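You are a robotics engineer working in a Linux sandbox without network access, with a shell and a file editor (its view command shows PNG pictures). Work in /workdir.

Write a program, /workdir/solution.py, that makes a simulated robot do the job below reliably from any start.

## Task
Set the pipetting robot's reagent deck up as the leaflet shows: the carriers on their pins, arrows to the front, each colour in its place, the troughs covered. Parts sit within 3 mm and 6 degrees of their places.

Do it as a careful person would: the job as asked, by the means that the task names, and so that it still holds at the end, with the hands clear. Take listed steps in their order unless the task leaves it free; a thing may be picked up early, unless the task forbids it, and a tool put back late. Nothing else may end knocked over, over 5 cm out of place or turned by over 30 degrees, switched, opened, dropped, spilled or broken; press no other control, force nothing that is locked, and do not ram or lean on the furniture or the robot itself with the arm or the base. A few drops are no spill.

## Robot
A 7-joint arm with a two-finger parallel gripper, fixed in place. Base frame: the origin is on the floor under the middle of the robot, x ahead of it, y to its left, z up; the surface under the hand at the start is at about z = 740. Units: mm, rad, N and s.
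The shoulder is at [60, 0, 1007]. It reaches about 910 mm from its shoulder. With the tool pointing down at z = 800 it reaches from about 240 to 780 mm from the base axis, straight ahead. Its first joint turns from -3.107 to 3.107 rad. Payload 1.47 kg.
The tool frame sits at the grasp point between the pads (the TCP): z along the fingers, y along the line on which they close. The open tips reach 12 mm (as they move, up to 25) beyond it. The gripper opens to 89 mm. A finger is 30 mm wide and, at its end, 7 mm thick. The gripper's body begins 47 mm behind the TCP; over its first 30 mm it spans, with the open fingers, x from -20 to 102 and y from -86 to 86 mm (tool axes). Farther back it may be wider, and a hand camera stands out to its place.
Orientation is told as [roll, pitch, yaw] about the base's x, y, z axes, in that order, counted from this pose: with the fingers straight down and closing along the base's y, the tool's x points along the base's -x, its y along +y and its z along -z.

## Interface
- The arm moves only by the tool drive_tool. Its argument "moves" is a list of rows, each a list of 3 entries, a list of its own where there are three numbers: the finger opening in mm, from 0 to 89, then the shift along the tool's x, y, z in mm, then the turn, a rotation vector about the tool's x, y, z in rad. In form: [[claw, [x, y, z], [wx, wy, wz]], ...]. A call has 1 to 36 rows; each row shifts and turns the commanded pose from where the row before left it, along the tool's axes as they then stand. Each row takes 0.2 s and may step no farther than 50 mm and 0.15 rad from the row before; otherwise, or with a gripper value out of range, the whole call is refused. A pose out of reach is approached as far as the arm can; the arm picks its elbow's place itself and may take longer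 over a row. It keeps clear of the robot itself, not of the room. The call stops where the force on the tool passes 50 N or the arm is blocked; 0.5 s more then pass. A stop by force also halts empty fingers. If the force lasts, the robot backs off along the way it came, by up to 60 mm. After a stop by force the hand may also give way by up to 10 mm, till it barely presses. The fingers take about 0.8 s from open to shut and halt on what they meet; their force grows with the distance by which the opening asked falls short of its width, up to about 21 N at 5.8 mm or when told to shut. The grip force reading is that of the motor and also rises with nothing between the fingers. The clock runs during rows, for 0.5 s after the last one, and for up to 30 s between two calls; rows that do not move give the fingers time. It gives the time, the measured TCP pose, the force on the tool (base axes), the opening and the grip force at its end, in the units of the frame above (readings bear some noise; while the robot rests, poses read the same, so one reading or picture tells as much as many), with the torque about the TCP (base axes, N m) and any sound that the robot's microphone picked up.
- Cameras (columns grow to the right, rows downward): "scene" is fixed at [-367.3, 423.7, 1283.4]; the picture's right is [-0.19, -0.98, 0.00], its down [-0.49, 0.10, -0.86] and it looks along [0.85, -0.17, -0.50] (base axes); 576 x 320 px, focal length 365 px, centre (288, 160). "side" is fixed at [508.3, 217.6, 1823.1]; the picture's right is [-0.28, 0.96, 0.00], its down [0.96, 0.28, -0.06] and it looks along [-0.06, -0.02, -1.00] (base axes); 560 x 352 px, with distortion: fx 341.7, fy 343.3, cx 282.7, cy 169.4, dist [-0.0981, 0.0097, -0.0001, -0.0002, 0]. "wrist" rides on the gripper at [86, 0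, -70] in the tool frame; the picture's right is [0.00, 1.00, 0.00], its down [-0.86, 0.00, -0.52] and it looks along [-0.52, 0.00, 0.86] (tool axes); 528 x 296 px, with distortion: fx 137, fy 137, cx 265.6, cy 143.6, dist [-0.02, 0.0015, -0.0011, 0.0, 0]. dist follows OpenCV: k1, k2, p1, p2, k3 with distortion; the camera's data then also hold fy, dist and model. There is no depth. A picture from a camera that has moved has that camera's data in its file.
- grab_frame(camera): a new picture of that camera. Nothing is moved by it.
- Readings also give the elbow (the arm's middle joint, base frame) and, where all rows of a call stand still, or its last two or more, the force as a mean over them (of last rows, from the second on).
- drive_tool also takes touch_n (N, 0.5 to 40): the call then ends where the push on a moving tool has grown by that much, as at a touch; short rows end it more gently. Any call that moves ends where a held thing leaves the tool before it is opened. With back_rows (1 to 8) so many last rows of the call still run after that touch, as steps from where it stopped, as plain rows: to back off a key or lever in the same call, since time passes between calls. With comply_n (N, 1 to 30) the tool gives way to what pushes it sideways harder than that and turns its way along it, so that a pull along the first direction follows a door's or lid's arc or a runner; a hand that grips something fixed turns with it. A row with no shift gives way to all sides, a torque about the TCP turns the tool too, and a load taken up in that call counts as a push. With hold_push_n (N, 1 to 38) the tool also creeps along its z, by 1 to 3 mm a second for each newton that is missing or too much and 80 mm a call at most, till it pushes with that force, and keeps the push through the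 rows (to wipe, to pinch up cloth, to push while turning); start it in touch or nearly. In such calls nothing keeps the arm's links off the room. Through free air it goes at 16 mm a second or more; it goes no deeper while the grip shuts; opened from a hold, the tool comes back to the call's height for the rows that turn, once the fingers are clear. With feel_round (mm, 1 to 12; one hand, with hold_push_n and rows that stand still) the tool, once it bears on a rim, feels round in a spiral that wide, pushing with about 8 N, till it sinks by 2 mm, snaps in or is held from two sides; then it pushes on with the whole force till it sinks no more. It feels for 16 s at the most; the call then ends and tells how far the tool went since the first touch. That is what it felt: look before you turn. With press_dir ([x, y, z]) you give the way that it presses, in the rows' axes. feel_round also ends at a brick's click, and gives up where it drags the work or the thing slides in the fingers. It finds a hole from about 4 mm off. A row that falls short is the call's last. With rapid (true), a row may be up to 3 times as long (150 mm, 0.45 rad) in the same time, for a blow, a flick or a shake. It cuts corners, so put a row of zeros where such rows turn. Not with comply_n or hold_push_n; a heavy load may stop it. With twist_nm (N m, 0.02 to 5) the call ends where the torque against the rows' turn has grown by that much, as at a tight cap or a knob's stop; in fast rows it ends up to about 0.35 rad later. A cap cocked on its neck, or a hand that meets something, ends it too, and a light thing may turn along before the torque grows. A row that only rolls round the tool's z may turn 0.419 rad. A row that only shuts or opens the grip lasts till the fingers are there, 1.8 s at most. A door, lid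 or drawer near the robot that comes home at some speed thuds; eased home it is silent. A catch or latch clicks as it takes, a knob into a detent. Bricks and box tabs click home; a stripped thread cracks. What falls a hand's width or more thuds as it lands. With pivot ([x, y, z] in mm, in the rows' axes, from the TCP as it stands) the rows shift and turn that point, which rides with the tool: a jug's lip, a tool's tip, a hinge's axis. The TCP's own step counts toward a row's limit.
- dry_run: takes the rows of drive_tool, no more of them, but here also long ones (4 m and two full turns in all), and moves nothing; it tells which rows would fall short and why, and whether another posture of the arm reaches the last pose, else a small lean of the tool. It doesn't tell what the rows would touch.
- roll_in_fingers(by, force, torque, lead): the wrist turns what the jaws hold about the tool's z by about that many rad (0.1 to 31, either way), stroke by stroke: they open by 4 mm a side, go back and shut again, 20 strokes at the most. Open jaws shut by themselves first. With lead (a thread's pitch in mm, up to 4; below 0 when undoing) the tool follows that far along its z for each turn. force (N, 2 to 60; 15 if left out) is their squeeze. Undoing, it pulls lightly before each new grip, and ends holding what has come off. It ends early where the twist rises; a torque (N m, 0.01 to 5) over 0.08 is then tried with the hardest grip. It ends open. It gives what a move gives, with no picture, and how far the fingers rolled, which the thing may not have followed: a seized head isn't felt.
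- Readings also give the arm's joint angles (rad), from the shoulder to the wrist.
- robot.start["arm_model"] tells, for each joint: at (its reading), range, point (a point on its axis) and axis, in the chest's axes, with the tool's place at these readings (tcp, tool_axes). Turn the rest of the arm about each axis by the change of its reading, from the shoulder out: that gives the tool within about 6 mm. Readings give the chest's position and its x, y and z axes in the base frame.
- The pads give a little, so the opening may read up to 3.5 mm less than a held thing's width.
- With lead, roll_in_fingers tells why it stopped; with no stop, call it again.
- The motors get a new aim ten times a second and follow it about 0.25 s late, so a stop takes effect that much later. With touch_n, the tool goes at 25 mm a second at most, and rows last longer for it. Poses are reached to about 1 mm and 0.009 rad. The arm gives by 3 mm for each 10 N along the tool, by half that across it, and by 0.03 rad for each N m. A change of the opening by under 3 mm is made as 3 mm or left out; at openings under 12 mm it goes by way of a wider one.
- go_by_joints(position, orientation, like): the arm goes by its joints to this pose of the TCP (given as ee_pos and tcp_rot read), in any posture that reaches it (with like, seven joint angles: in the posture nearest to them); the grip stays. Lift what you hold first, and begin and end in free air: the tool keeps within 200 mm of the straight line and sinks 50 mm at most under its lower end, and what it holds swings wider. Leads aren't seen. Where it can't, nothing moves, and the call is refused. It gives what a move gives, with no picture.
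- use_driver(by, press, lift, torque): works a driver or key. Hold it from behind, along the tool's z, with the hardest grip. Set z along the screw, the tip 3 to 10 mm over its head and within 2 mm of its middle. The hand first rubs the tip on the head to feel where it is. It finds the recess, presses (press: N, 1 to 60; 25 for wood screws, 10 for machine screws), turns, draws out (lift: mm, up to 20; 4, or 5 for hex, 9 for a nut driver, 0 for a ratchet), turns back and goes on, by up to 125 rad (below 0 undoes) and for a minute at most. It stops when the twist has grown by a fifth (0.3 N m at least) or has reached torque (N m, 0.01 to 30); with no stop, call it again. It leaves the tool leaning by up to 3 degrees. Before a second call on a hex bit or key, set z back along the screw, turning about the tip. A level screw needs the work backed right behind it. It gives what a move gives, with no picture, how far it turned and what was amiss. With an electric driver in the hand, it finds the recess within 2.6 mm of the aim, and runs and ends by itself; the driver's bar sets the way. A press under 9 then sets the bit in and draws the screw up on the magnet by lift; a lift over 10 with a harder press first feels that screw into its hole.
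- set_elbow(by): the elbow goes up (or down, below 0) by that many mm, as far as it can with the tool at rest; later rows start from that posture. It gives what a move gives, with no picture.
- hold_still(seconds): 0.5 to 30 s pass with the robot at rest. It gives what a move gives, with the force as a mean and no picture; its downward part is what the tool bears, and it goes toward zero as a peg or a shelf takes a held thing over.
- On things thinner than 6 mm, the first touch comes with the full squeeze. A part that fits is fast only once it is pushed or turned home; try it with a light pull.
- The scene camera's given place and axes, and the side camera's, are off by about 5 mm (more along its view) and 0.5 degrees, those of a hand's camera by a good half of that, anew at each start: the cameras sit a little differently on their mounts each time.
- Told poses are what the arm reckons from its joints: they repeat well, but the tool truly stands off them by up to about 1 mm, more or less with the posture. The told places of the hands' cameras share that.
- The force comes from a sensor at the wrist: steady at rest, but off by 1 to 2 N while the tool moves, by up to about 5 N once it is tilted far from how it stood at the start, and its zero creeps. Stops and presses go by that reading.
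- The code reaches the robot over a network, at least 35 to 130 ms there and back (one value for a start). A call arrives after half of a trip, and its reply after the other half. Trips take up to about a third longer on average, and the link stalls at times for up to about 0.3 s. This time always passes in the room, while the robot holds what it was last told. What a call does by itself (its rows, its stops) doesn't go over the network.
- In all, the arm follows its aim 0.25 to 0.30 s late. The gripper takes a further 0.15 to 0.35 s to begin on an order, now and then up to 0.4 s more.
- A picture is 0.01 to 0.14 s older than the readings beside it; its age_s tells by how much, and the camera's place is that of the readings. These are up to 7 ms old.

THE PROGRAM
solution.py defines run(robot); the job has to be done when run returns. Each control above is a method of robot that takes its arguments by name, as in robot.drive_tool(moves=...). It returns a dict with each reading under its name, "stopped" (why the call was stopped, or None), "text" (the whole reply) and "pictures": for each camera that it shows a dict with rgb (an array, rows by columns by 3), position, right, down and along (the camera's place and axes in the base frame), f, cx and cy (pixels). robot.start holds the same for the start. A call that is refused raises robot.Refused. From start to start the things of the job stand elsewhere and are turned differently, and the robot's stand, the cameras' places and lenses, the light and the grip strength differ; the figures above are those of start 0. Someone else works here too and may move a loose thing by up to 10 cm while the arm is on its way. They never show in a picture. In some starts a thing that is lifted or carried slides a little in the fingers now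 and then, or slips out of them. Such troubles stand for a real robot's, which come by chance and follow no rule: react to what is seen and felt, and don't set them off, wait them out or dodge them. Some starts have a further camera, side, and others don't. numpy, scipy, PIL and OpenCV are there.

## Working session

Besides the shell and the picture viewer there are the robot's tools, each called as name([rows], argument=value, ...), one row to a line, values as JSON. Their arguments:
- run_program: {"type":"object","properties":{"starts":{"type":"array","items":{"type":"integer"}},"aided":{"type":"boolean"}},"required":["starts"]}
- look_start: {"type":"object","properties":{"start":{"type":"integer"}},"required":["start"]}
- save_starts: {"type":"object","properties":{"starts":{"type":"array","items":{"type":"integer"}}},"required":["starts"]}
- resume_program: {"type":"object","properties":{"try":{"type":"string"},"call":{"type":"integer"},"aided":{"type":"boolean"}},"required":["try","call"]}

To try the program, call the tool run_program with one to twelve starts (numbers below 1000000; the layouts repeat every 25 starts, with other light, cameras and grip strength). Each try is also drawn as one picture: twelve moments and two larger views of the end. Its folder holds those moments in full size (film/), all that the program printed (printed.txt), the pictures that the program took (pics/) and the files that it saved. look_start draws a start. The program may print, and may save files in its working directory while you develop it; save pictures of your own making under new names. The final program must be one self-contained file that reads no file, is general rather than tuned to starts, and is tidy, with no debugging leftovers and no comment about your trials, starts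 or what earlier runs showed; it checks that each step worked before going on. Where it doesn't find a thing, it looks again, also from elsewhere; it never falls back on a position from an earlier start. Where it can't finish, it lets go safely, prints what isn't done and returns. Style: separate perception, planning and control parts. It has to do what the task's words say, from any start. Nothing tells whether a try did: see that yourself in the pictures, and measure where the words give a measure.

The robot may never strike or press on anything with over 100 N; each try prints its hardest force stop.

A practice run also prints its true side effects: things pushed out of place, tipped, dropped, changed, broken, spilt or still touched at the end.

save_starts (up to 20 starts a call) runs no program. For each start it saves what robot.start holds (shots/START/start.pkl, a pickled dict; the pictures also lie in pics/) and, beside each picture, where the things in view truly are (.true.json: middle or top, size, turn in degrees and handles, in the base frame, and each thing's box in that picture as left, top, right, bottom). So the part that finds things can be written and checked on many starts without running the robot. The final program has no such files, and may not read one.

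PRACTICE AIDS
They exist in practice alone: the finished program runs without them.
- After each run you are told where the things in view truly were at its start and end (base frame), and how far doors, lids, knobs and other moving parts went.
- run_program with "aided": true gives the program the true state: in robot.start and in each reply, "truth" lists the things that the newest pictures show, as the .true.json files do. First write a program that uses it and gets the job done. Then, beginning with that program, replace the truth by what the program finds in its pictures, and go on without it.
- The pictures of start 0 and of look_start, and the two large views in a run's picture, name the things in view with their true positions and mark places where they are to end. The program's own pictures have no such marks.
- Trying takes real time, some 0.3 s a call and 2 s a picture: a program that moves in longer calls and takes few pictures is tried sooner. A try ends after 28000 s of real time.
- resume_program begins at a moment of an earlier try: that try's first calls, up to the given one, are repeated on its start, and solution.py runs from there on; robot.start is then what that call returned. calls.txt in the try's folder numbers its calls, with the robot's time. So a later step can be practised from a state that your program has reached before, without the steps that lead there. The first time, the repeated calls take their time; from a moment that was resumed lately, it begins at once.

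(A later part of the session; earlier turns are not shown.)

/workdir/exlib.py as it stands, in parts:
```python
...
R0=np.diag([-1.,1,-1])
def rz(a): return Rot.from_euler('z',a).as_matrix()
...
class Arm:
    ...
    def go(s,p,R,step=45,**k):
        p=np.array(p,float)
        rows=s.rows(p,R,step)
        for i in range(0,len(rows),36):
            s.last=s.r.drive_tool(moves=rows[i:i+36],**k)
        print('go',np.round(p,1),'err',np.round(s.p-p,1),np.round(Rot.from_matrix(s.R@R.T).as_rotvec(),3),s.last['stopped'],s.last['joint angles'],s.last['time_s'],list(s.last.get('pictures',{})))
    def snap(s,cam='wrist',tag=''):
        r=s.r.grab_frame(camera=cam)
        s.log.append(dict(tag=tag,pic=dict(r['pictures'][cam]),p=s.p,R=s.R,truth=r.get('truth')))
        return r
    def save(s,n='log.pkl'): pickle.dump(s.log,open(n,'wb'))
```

```bash
cd /workdir; ls runs/004_start2 runs/004_start2/pics; cat runs/004_start2/calls.txt | cut -c1-200 | head; python3 -c "
import cv2,numpy as np,glob
f=sorted(glob.glob('runs/004_start2/pics/*wrist.png'))
print(f)
ims=[cv2.resize(cv2.imread(x),None,fx=1.8,fy=1.8,interpolation=cv2.INTER_CUBIC) for x in f[-8:]]
cv2.imwrite('v/g0.png',np.vstack([np.hstack(ims[i:i+2]) for i in (0,2,4,6)]))
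"
```

```text
runs/004_start2:
calls.txt
film
film.png
log.pkl
pics
printed.txt
solution.py

runs/004_start2/pics:
000_scene.json
000_scene.png
000_side.json
000_side.png
000_wrist.json
000_wrist.png
002_wrist.json
002_wrist.png
004_wrist.json
004_wrist.png
007_wrist.json
007_wrist.png
009_wrist.json
009_wrist.png
011_wrist.json
011_wrist.png
013_wrist.json
013_wrist.png
016_wrist.json
016_wrist.png
018_wrist.json
018_wrist.png
020_wrist.json
020_wrist.png
1 1.4 s drive_tool
2 1.5 s grab_frame
3 4.5 s drive_tool
4 4.6 s grab_frame
5 6.0 s drive_tool
6 6.1 s grab_frame
7 7.1 s drive_tool
8 7.2 s grab_frame
9 8.8 s drive_tool
10 8.9 s grab_frame
['runs/004_start2/pics/000_wrist.png', 'runs/004_start2/pics/002_wrist.png', 'runs/004_start2/pics/004_wrist.png', 'runs/004_start2/pics/007_wrist.png', 'runs/004_start2/pics/009_wrist.png', 'runs/004_start2/pics/011_wrist.png', 'runs/004_start2/pics/013_wrist.png', 'runs/004_start2/pics/016_wrist.png', 'runs/004_start2/pics/018_wrist.png', 'runs/004_start2/pics/020_wrist.png']
```

View /workdir/v/g0.png

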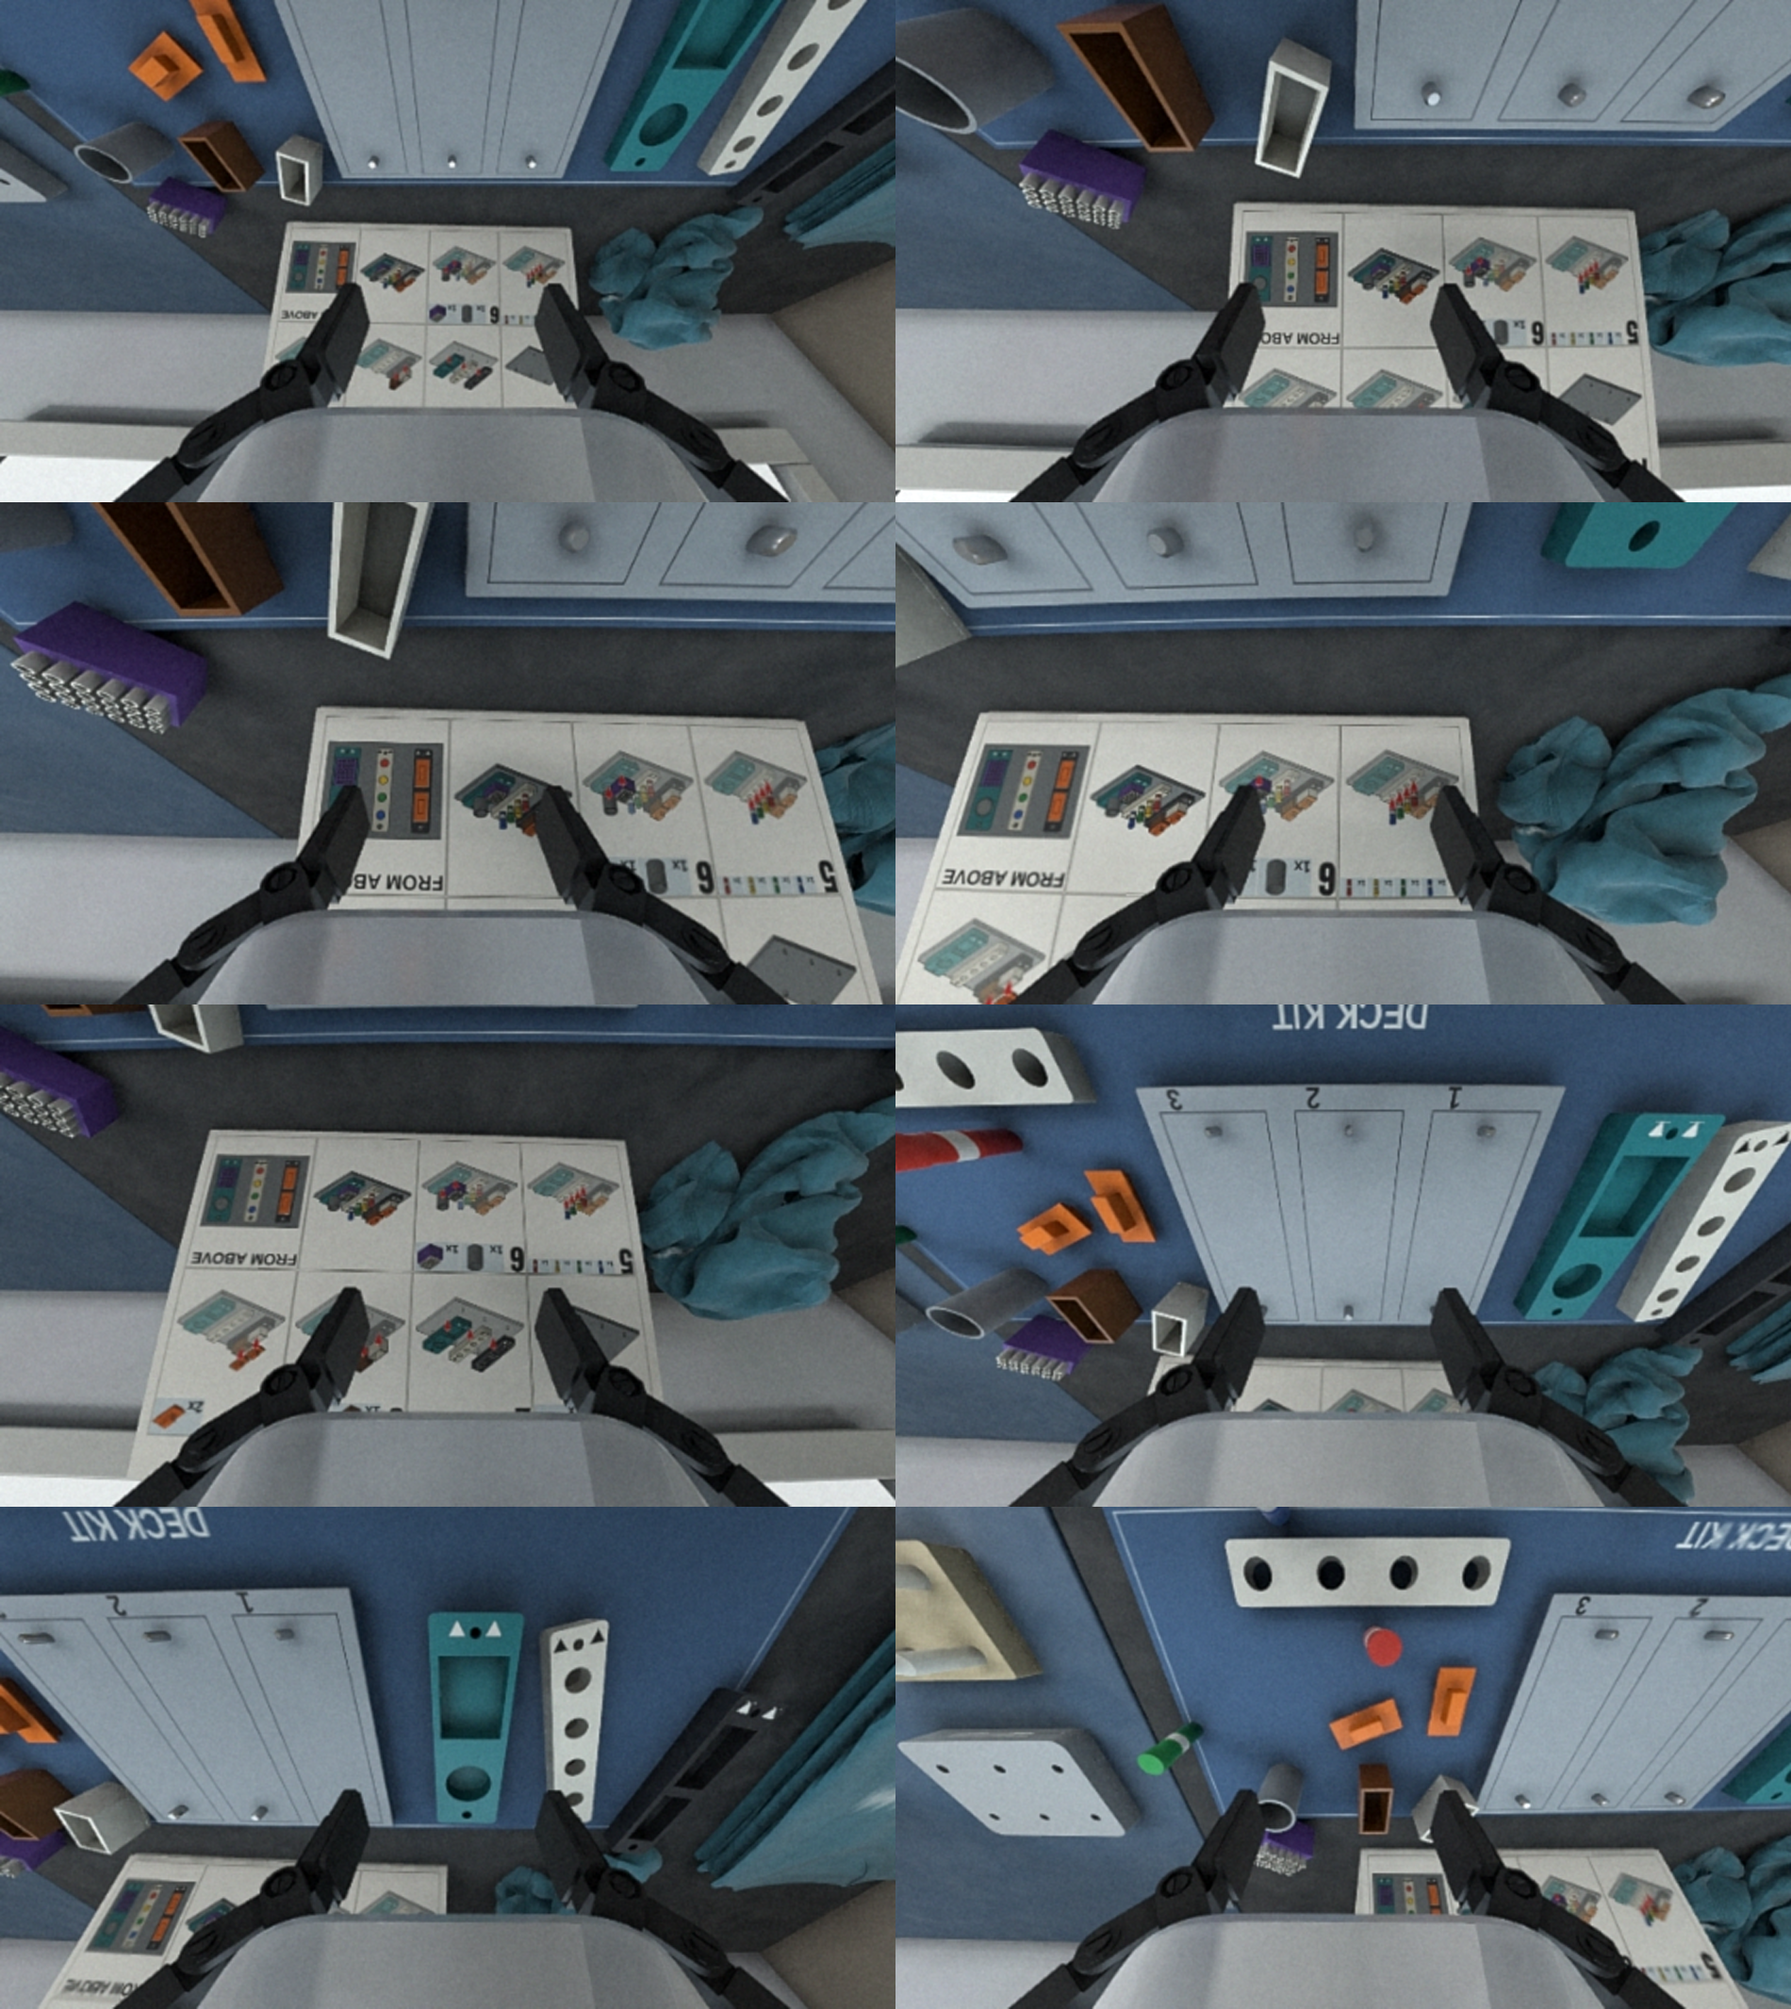

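```bash
cd /workdir; python3 -c "
import cv2,numpy as np,glob
a=cv2.imread('runs/004_start2/pics/013_wrist.png')[::-1,::-1][40:230,130:450]
b=cv2.imread('runs/004_start2/pics/009_wrist.png')[::-1,::-1][50:185,40:360]
cv2.imwrite('v/g0.png',cv2.resize(np.vstack([a,b]),None,fx=5,fy=5,interpolation=cv2.INTER_CUBIC))
"
```

```text
(no output)
```

View /workdir/v/g0.png

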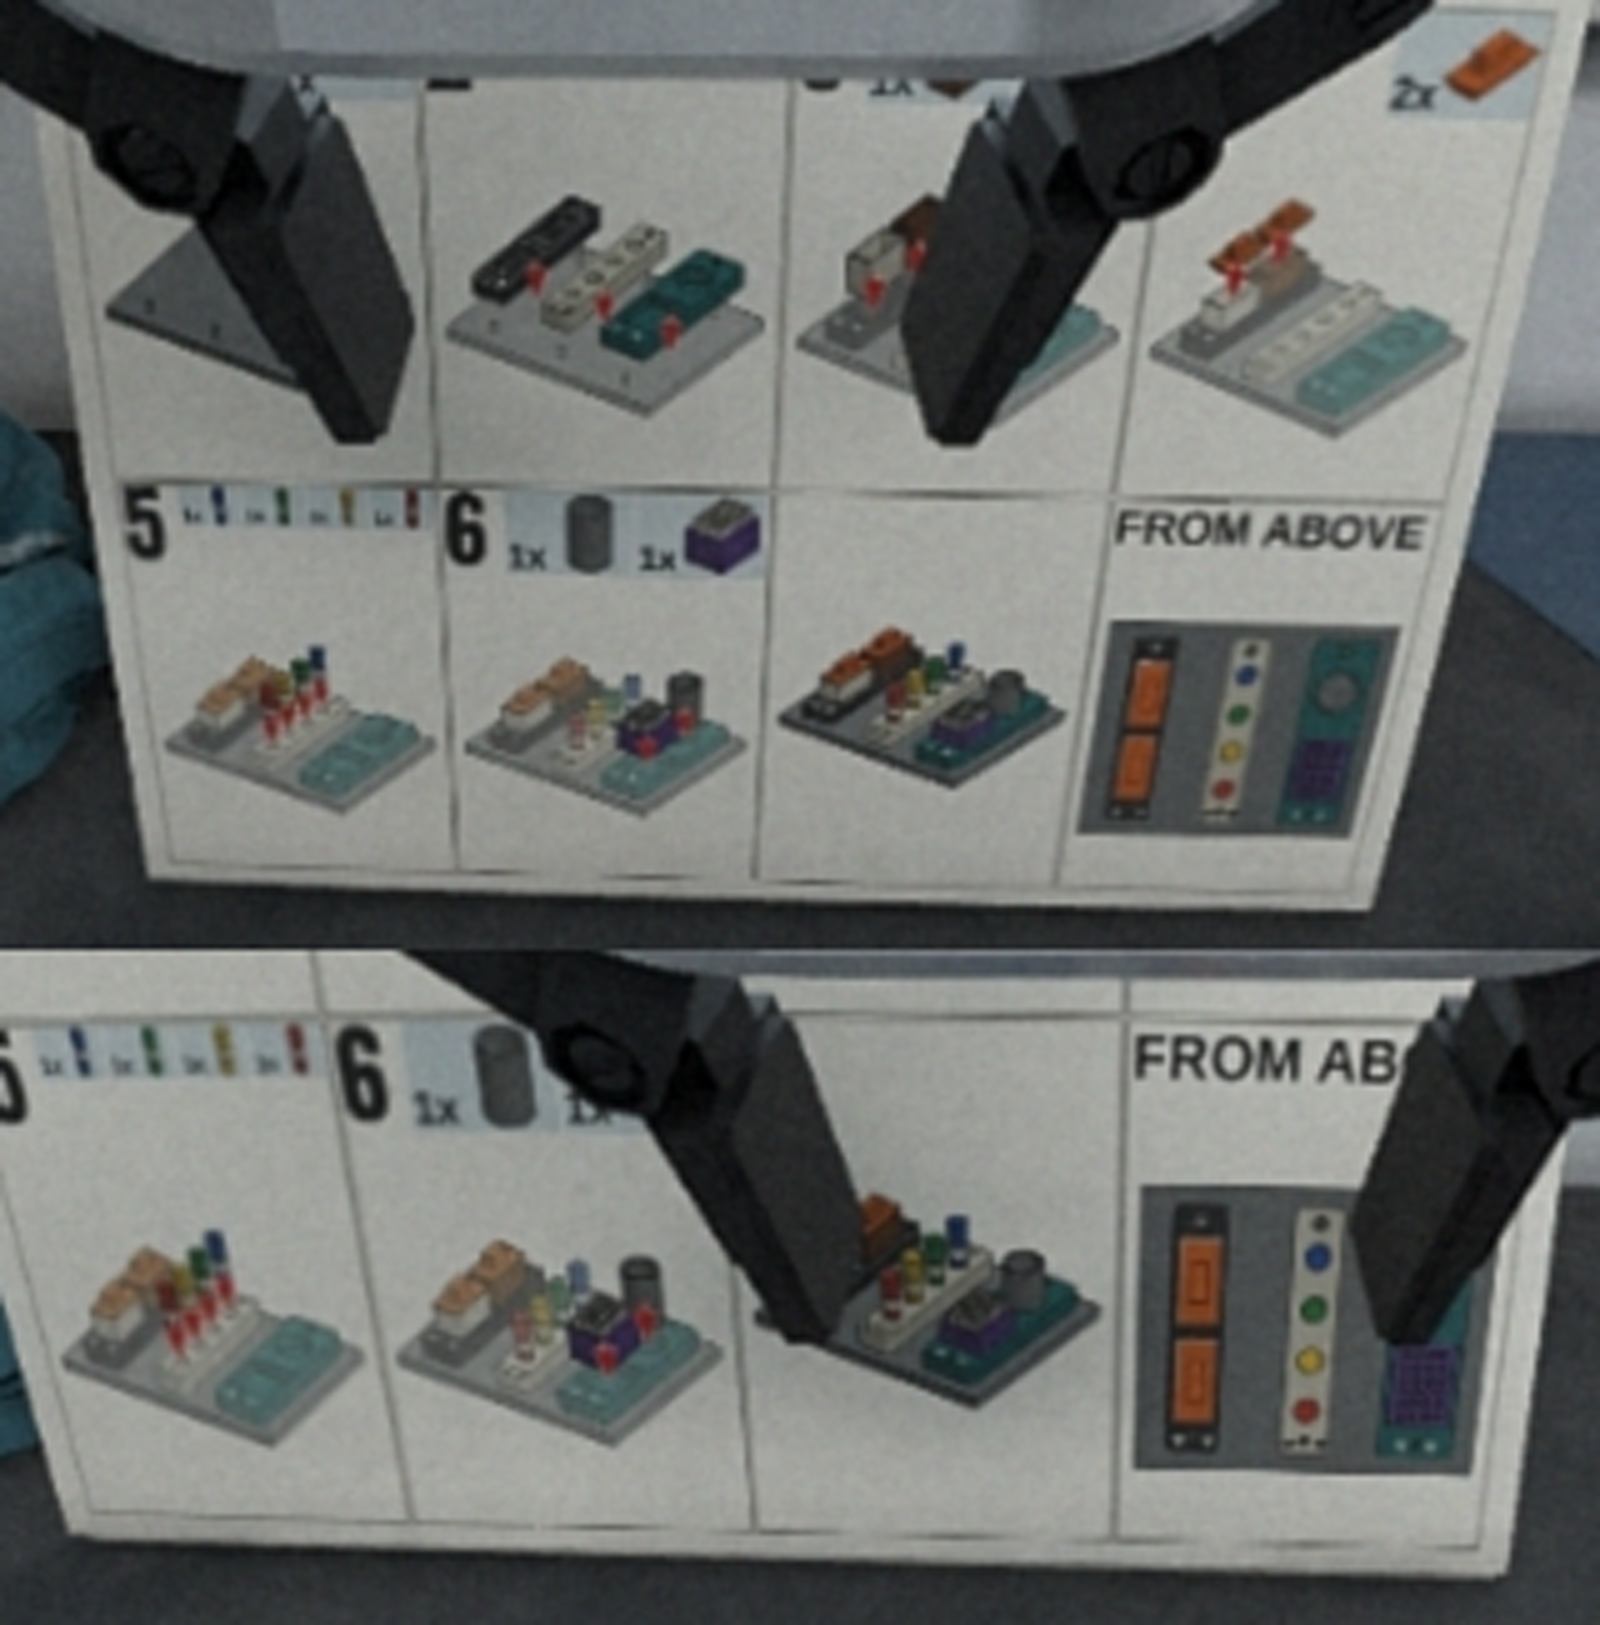

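```bash
cd /workdir; cat >> exlib.py <<'E'
def rpy_of(R): return Rot.from_matrix(R@R0.T).as_euler('xyz')
def wrap(a): return (a+np.pi)%(2*np.pi)-np.pi
def natural(p,yaw):
    az=np.arctan2(p[1],p[0]-60)
    return [az,-.1,0,1.8,0,1.4,wrap(az-yaw-np.pi)]
def setup(robot):
    a=Arm(robot)
    things=robot.start['truth']
    things=things['things'] if isinstance(things,dict) else things
    d=[t for t in things if t['name']=='deck plate'][0]
    c=np.array([*d['centre'][:2],0]);D=rz(np.radians(d['yaw']))
    W=lambda x,y,z:c+D@np.array([x,y,z],float)
    fw=np.radians(d['yaw'])+np.pi/2
    Rt=lambda yaw,pitch=0: rz(fw+np.pi+yaw)@Rot.from_euler('y',pitch).as_matrix()@R0
    p=W(0,0,1050)
    a.last=robot.go_by_joints(position=p.tolist(),orientation=rpy_of(Rt(0)).tolist(),like=natural(p,fw+np.pi))
    print(a.last['text'])
    return a,things,W,Rt
E
sed -i "s/        print('go'.*/        s.log.append(dict(go=p,got=s.p,j=s.last['joint angles'],err=Rot.from_matrix(s.R@R.T).as_rotvec()))/" exlib.py
cat exlib.py > solution.py; cat >> solution.py <<'E'
def run(robot):
    a,things,W,Rt=setup(robot)
    a.snap(tag='high')
    def view(p,R,tag):
        a.go(p,R); a.snap(tag=tag)
    for yaw,pitch,x,y,z in [(0,0,0,0,900),(0,.3,0,-20,860),(1.5,0,0,0,860),(-1.5,0,0,0,860),(-2.5,0,0,0,880),(0,0,0,-30,830),(0,0,0,20,800),(0,0,-80,20,800),(0,0,80,20,800),(0,0,0,-80,800),(1.5,0,0,-60,800),(-1.5,0,0,60,800),(2.5,0,0,0,850)]:
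        view(W(x,y,z),Rt(yaw,pitch),'deck')
    for x in (-198,-287,-365):
        for yaw,dx,y in [(0,0,-20),(0,0,-90),(1.57,0,0),(-1.57,0,0)]:
            view(W(x+dx,y,800),Rt(yaw),'carrier%d'%x)
    a.go(a.p+[0,0,100],Rt(0))
    seen=set()
    for t in things:
        if t['name'] in('reagent trough','trough lid','dye vial','pipette tip rack','used tip cup'):
            if t['name'] in seen and t['name']!='reagent trough':continue
            seen.add(t['name'])
            c=np.array(t['centre'])
            a.go([c[0],c[1],860],Rt(0))
            for yaw,back in [(0,0),(0,70),(1.4,0),(-1.4,0),(-1.4,-60)]:
                R=Rt(yaw)
                view(np.array([c[0],c[1],830])-back*R[:,0],R,t['name'])
    a.save()
E
```

```text
(no output)
```

run_program(starts=[22], aided=true)

```text
start 22: the program ran to its end; ended at 163 s after 119 calls; force stops 0; side effects: none; picture: runs/005_start22/film.png
truly, at the start (base frame, mm): deck plate middle [425.0, -70.0, 761.0], turned -90.0 degrees; trough carrier middle [425.0, 295.0, 758.0], turned -90.0 degrees; vial carrier middle [425.0, 217.0, 758.0], turned -90.0 degrees; tip carrier middle [425.0, 128.0, 758.0], turned -90.0 degrees; reagent trough middle [495.0, -245.0, 768.0], turned -90.0 degrees; trough lid middle [452.0, -466.0, 759.0], turned -179.0 degrees; reagent trough middle [503.0, -382.0, 768.0], turned -84.0 degrees; trough lid middle [379.0, -330.0, 759.0], turned -31.0 degrees; dye vial middle [323.0, -435.0, 777.0], turned 74.0 degrees; dye vial middle [251.0, -186.0, 769.0], turned -43.0 degrees; dye vial middle [283.0, -342.0, 777.0], turned -10.0 degrees; dye vial middle [252.0, -145.0, 769.0], turned 119.0 degrees; pipette tip rack middle [640.0, -368.0, 763.0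], turned -148.0 degrees; used tip cup middle [531.0, -470.0, 775.0], turned 109.0 degrees; deck kit board middle [410.0, -70.0, 752.0], turned -90.0 degrees; deck leaflet middle [686.0, -85.0, 873.0], turned -93.0 degrees
truly, at the end (base frame, mm): deck plate middle [425.0, -70.0, 761.0], turned -90.0 degrees; trough carrier middle [425.0, 295.0, 758.0], turned -90.0 degrees; vial carrier middle [425.0, 217.0, 758.0], turned -90.0 degrees; tip carrier middle [425.0, 128.0, 758.0], turned -90.0 degrees; reagent trough middle [495.0, -245.0, 768.0], turned -90.0 degrees; trough lid middle [452.0, -466.0, 759.0], turned -179.0 degrees; reagent trough middle [503.0, -382.0, 768.0], turned -84.0 degrees; trough lid middle [379.0, -330.0, 759.0], turned -31.0 degrees; dye vial middle [323.0, -435.0, 777.0], turned 74.0 degrees; dye vial middle [251.0, -186.0, 769.0], turned -43.0 degrees; dye vial middle [283.0, -342.0, 777.0], turned -10.0 degrees; dye vial middle [252.0, -145.0, 769.0], turned 119.0 degrees; pipette tip rack middle [640.0, -368.0, 763.0], turned -148.0 degrees; used tip cup middle [531.0, -470.0, 775.0], turned 109.0 degrees; draining stand middle [490.0, -660.0, 754.0], turned -90.0 degrees; draining peg middle [359.0, -610.0, 793.0], turned -90.0 degrees
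time_s: 3.6
ee_pos: [424.5, -69.8, 1050.0]
tcp_rot: [0.0, 0.0, -3.137]
force: [-0.1, 0.1, 0.2]
wrist_torque: [0.01, -0.02, 0.01]
gripper_width: 88.8
finger_force: 0.0
joint angles: [-0.183, -0.367, -0.005, 2.168, -0.002, 1.34, -0.194]
elbow: [5.0, 10.0, 1298.8]
chest position: [0.2, 0.2, 1007.1]
chest axes: [[1.0, 0.0, 0.0], [0.0, 1.0, 0.0], [0.0, 0.0, 1.0]]
```

```bash
cd /workdir; python3 -c "
import cv2,numpy as np,pickle
L=pickle.load(open('runs/005_start22/log.pkl','rb'))
G=[l for l in L if 'go' in l]
for g in G[:30]: print(np.round(g['got']-g['go'],1),np.round(g['err'],3),g['j'])
P=[l for l in L if 'pic' in l]
print(len(P),[ (i,l['tag']) for i,l in enumerate(P)][26::5])
print(P[3]['truth'][:2], {k:v for k,v in P[3]['pic'].items() if k!='rgb'})
def sheet(idx,n,fx=1.15,c=3):
    ims=[cv2.resize(P[i]['pic']['rgb'][:240,:,::-1],None,fx=fx,fy=fx,interpolation=cv2.INTER_CUBIC) for i in idx]
    for i,m in zip(idx,ims): cv2.putText(m,str(i),(5,20),0,.7,(0,0,255),2)
    cv2.imwrite(n,np.vstack([np.hstack(ims[i:i+c]) for i in range(0,len(ims),c)]))
sheet([1,3,7,10,14,16,18,20,22,24,26,27,31,32,36,41,46,51],'v/g0.png')
"
```

```text
[ 0.6 -0.3 -0.5] [-0.002  0.004 -0.005] [-0.182, -0.236, -0.007, 2.494, -0.005, 0.885, -0.178]
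[-0.3  0.1  0.3] [ 0.002 -0.004 -0.001] [-0.14, -0.393, -0.084, 2.876, 0.101, 0.365, -0.311]
[ 0.4 -0.2 -0.2] [ 0.003 -0.     0.001] [0.134, -0.164, -0.328, 2.548, -0.072, 0.752, -1.637]
[ 0.3 -0.3  0.2] [-0.004 -0.003  0.   ] [-0.147, -0.161, -0.044, 2.553, -0.014, 0.745, 1.321]
[0.3 0.  0.5] [ 0.002  0.001 -0.002] [-0.241, -0.202, 0.051, 2.524, 0.016, 0.82, 2.3]
[-0.6 -0.5  0.3] [-0.003  0.005  0.004] [-0.002, -0.183, -0.211, 2.677, -0.07, 0.649, -0.155]
[ 0.9 -0.2 -0.5] [ 0.  0. -0.] [0.026, 0.061, -0.204, 2.527, 0.024, 0.555, -0.199]
[-0.1  0.3 -0.2] [ 0.    -0.003  0.   ] [0.133, 0.037, -0.106, 2.555, 0.009, 0.546, 0.021]
[-0.1  0.3 -0.2] [ 0.    -0.003  0.   ] [-0.091, 0.119, -0.276, 2.454, 0.061, 0.571, -0.417]
[-0.2  0.7  0.6] [ 0.003  0.002 -0.002] [-0.052, -0.257, -0.209, 2.862, -0.098, 0.536, -0.169]
[ 0.7 -1.1 -0.5] [0.002 0.004 0.001] [0.176, -0.19, -0.435, 2.791, -0.155, 0.532, -1.618]
[-0.2  0.4 -0.2] [-0.009 -0.007  0.001] [0.195, 0.169, -0.351, 2.395, 0.094, 0.583, 1.271]
[ 0.2 -0.8  1.1] [ 0.004 -0.001 -0.001] [1.443, 1.04, -1.761, 2.463, 1.091, 1.278, 2.784]
[  17.1 -169.2   43.1] [0.    0.005 2.13 ] [1.339, 1.826, -1.897, 2.454, 1.482, 1.97, 3.063]
[  86.2 -168.2   42.9] [ 6.000e-03 -1.000e-03  2.121e+00] [1.257, 2.019, -1.974, 2.452, 1.573, 2.171, 3.061]
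[  -4.5 -167.8   42.7] [0.007 0.002 0.551] [1.241, 2.054, -1.991, 2.454, 1.59, 2.208, 3.061]
[0.5 0.2 0.2] [0.001 0.004 0.001] [1.806, 1.693, -1.724, 2.412, 1.538, 1.766, 0.97]
[0.1 0.4 0.2] [-0.004 -0.004 -0.002] [1.979, 1.7, -1.726, 2.342, 1.553, 1.766, -0.353]
[-0.4 -0.8 -0.4] [ 0.002 -0.004  0.   ] [2.384, 0.527, -1.635, 2.62, 0.833, 0.745, 0.061]
[ 0.4  0.8 -0.2] [ 0.005  0.003 -0.002] [1.606, 0.312, -1.052, 2.388, 0.468, 0.651, -1.375]
[0.3 0.4 0.3] [-0.002 -0.003 -0.003] [1.922, 0.855, -1.435, 2.321, 1.066, 1.018, 1.37]
[ 0.2 -0.1  0.4] [-0.     0.002  0.006] [1.901, 0.641, -1.23, 2.239, 0.838, 0.862, 0.112]
[-0.6 -0.1 -0.5] [0.002 0.    0.002] [2.238, 0.565, -1.395, 2.431, 0.834, 0.792, 0.216]
[0.1 0.4 0.3] [-0.003  0.002 -0.001] [1.613, 0.456, -0.948, 2.208, 0.555, 0.738, -1.283]
[0.6 0.6 0. ] [-0.    -0.004 -0.005] [1.916, 0.922, -1.361, 2.152, 1.084, 1.077, 1.532]
[-0.5  0.3 -1. ] [-0.002 -0.     0.006] [2.025, 0.543, -1.484, 2.114, 0.627, 1.07, 0.216]
[-1.8  0.2 -1.6] [ 0.001  0.001 -0.   ] [1.662, -0.429, -2.103, 2.065, -0.473, 0.908, -0.18]
[-0.4 -0.9 -0.1] [ 0.001  0.003 -0.   ] [1.707, -0.494, -2.159, 2.075, -0.546, 0.859, -0.133]
[ 0.3  1.  -1.1] [-0.     0.001  0.002] [1.417, -0.286, -1.998, 2.323, -0.394, 0.737, -0.3]
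[ 0.8 -1.2  0.5] [ 0.002  0.003 -0.002] [1.55, -0.677, -1.944, 2.044, -0.78, 0.981, -1.379]
56 [(26, 'reagent trough'), (31, 'trough lid'), (36, 'reagent trough'), (41, 'dye vial'), (46, 'pipette tip rack'), (51, 'used tip cup')]
[{'name': 'deck plate', 'centre': [425.0, -70.0, 761.0], 'size': [250.0, 200.0, 27.0], 'yaw': -90.0, 'tilt': 0, 'foot_top_z': [748.0, 775.0]}, {'name': 'trough carrier', 'centre': [425.0, 295.0, 758.0], 'size': [40.0, 174.0, 20.0], 'yaw': -90.0, 'tilt': 0, 'foot_top_z': [748.0, 768.0]}] {'position': array([431.3,  15.3, 929.6]), 'right': array([ 9.974e-01, -7.120e-02, -3.000e-04]), 'down': array([-0.0609, -0.8557,  0.5139]), 'along': array([-0.0368, -0.5126, -0.8579]), 'f': 137.0, 'cx': 265.6, 'cy': 143.6, 'fy': 137.0, 'dist': array([-0.02  ,  0.0015, -0.0011,  0.    ,  0.    ]), 'model': 'radial', 'age_s': 0.034}
```

View /workdir/v/g0.png

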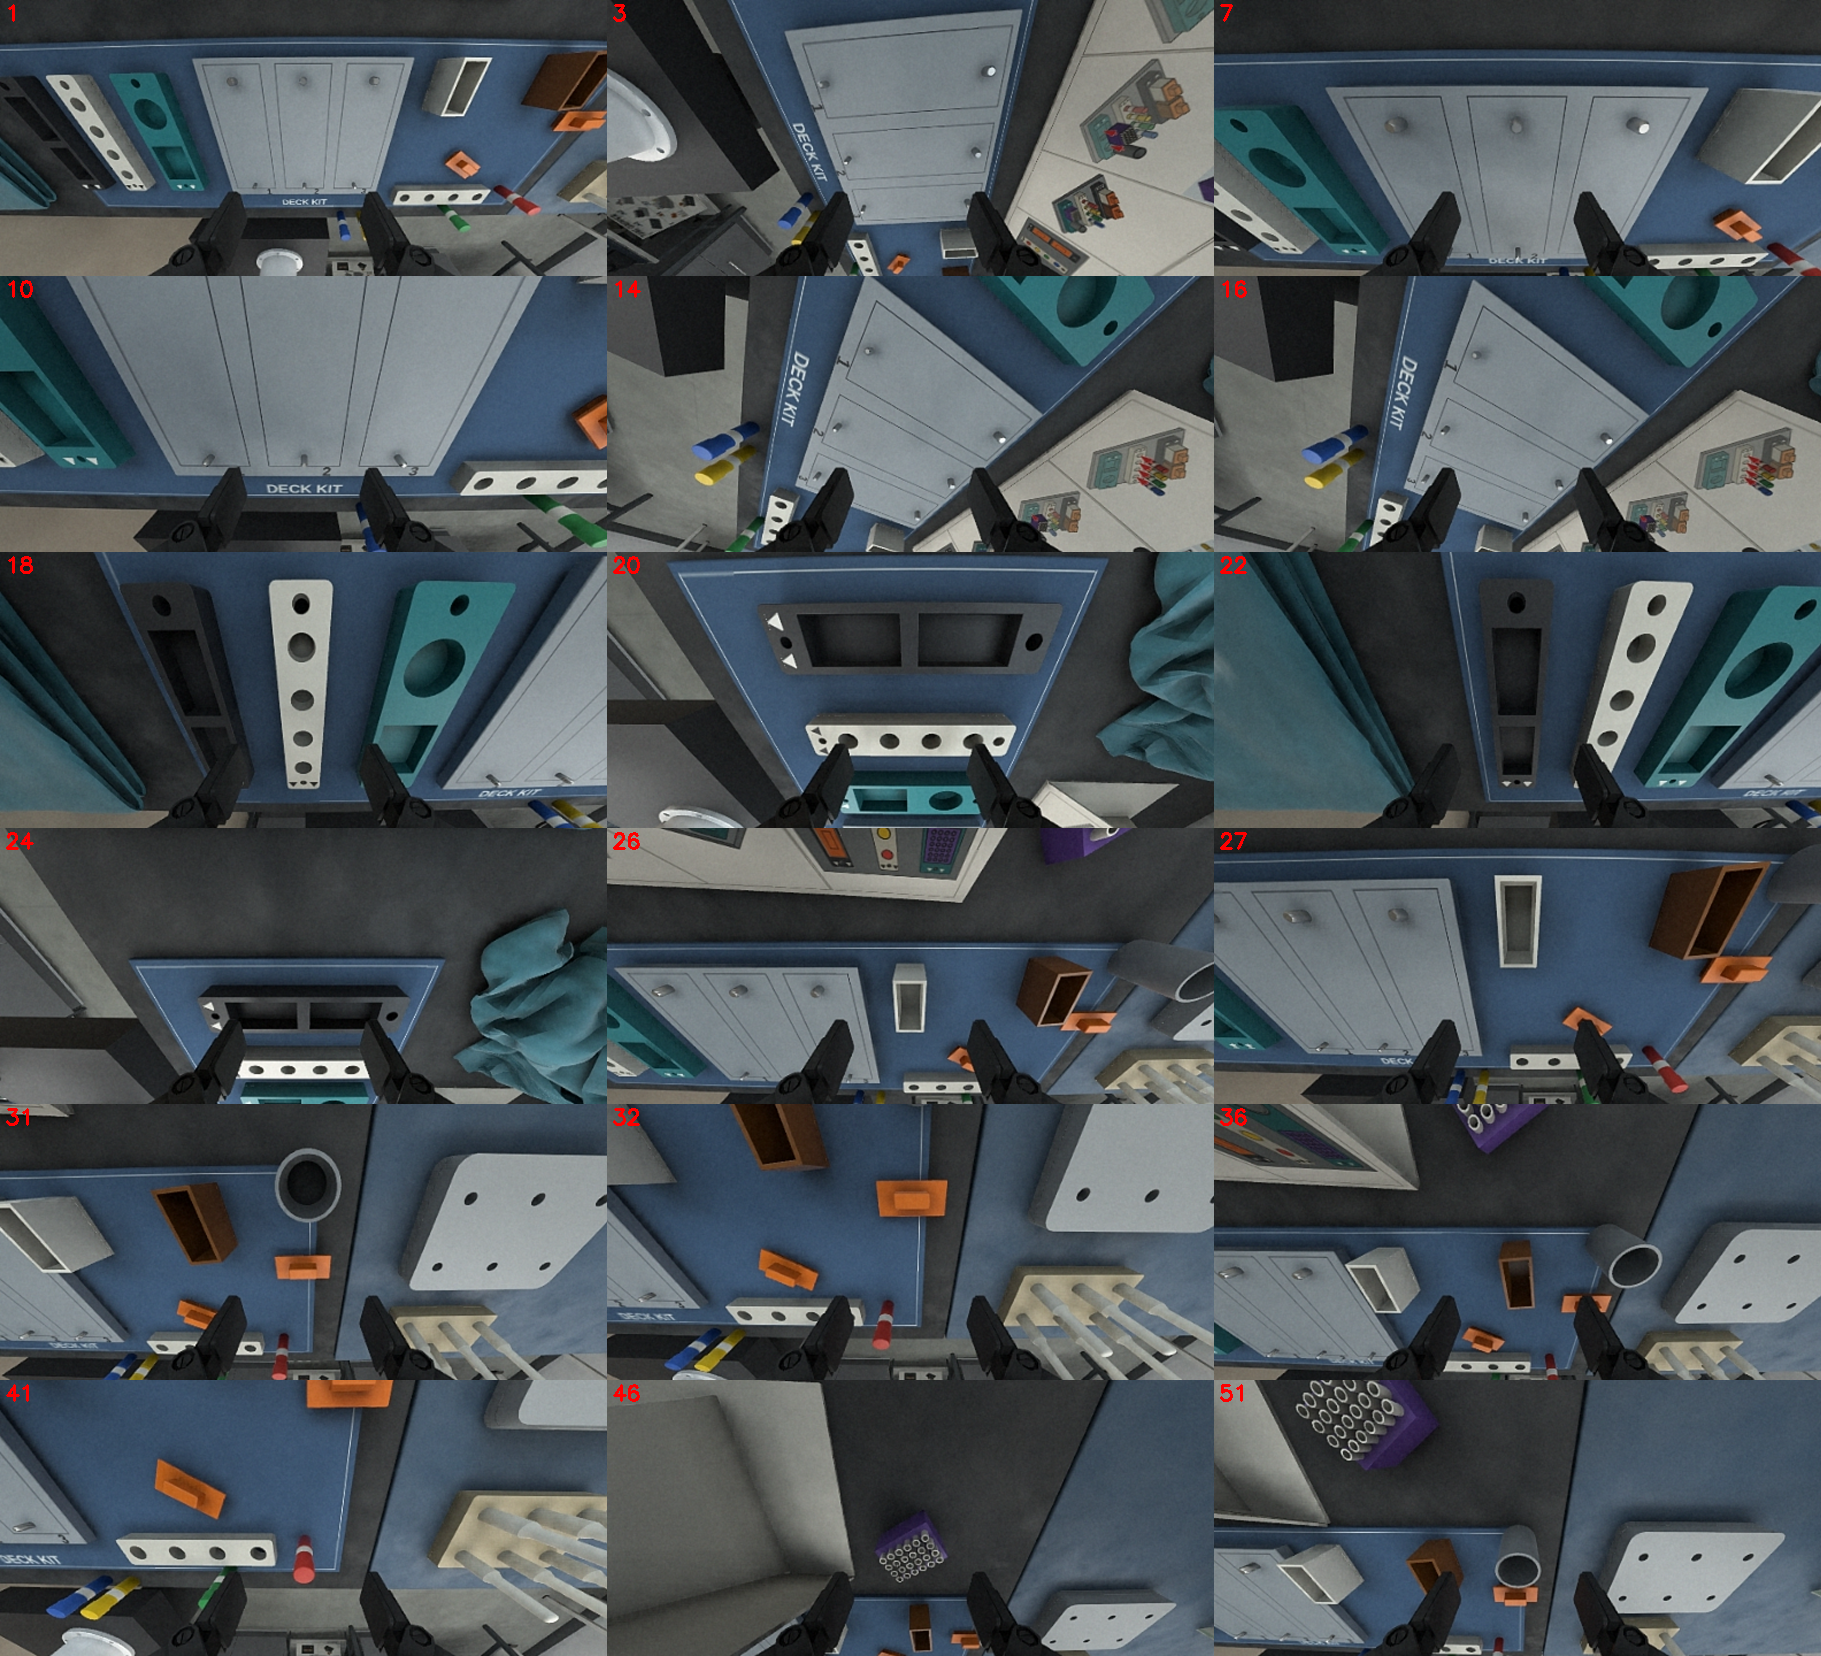

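```bash
cd /workdir; cat > dv.py <<'E'
import cv2,numpy as np,pickle
from scipy.spatial.transform import Rotation as Rot
def proj(pic,P):
    Rm=np.array([pic['right'],pic['down'],pic['along']])
    q=(P-pic['position'])@Rm.T
    x,y=q[...,0]/q[...,2],q[...,1]/q[...,2]
    k1,k2,p1,p2,k3=pic.get('dist',[0]*5)
    r=x*x+y*y;g=1+k1*r+k2*r*r+k3*r**3
    return np.stack([pic['f']*(x*g+2*p1*x*y+p2*(r+2*x*x))+pic['cx'],pic.get('fy',pic['f'])*(y*g+p1*(r+2*y*y)+2*p2*x*y)+pic['cy']],-1)
def rect(pic,c,yaw,z,hx,hy,s=5,grid=10):
    xs=np.arange(-hx*s,hx*s+1)/s;ys=-np.arange(-hy*s,hy*s+1)/s
    X,Y=np.meshgrid(xs,ys);a=np.radians(yaw)
    P=np.stack([c[0]+X*np.cos(a)-Y*np.sin(a),c[1]+X*np.sin(a)+Y*np.cos(a),X*0+z],-1)
    uv=proj(pic,P).astype(np.float32)
    im=cv2.remap(pic['rgb'][...,::-1].copy(),uv[...,0],uv[...,1],cv2.INTER_CUBIC)
    for x in range(-(hx//grid)*grid,hx+1,grid):
        for y in range(-(hy//grid)*grid,hy+1,grid):
            cv2.circle(im,(int((x+hx)*s),int((hy-y)*s)),2 if x and y else 3,(0,0,255),-1)
    return im
E
python3 -c "
from dv import *
P=[l['pic'] for l in pickle.load(open('runs/005_start22/log.pkl','rb')) if 'pic' in l]
a=rect(P[6],(425,-70),-90,760,130,105,4)
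b=rect(P[20],(425,295),-90,768,30,105,4)
c=rect(P[18],(425,217),-90,768,30,105,4)
d=rect(P[18],(425,128),-90,768,35,105,4)
top=np.hstack([a,b,c,d])
def z(i,x,y): return cv2.resize(P[i]['rgb'][y-40:y+40,x-40:x+40,::-1],(364,364),interpolation=cv2.INTER_CUBIC)
r=np.hstack([z(7,370,110),z(41,168,95),z(31,265,140),z(51,115,41),z(41,263,155)])
cv2.imwrite('v/g0.png',np.vstack([top[:,:1804],r[:,:1804]]))
"
```

```text
(no output)
```

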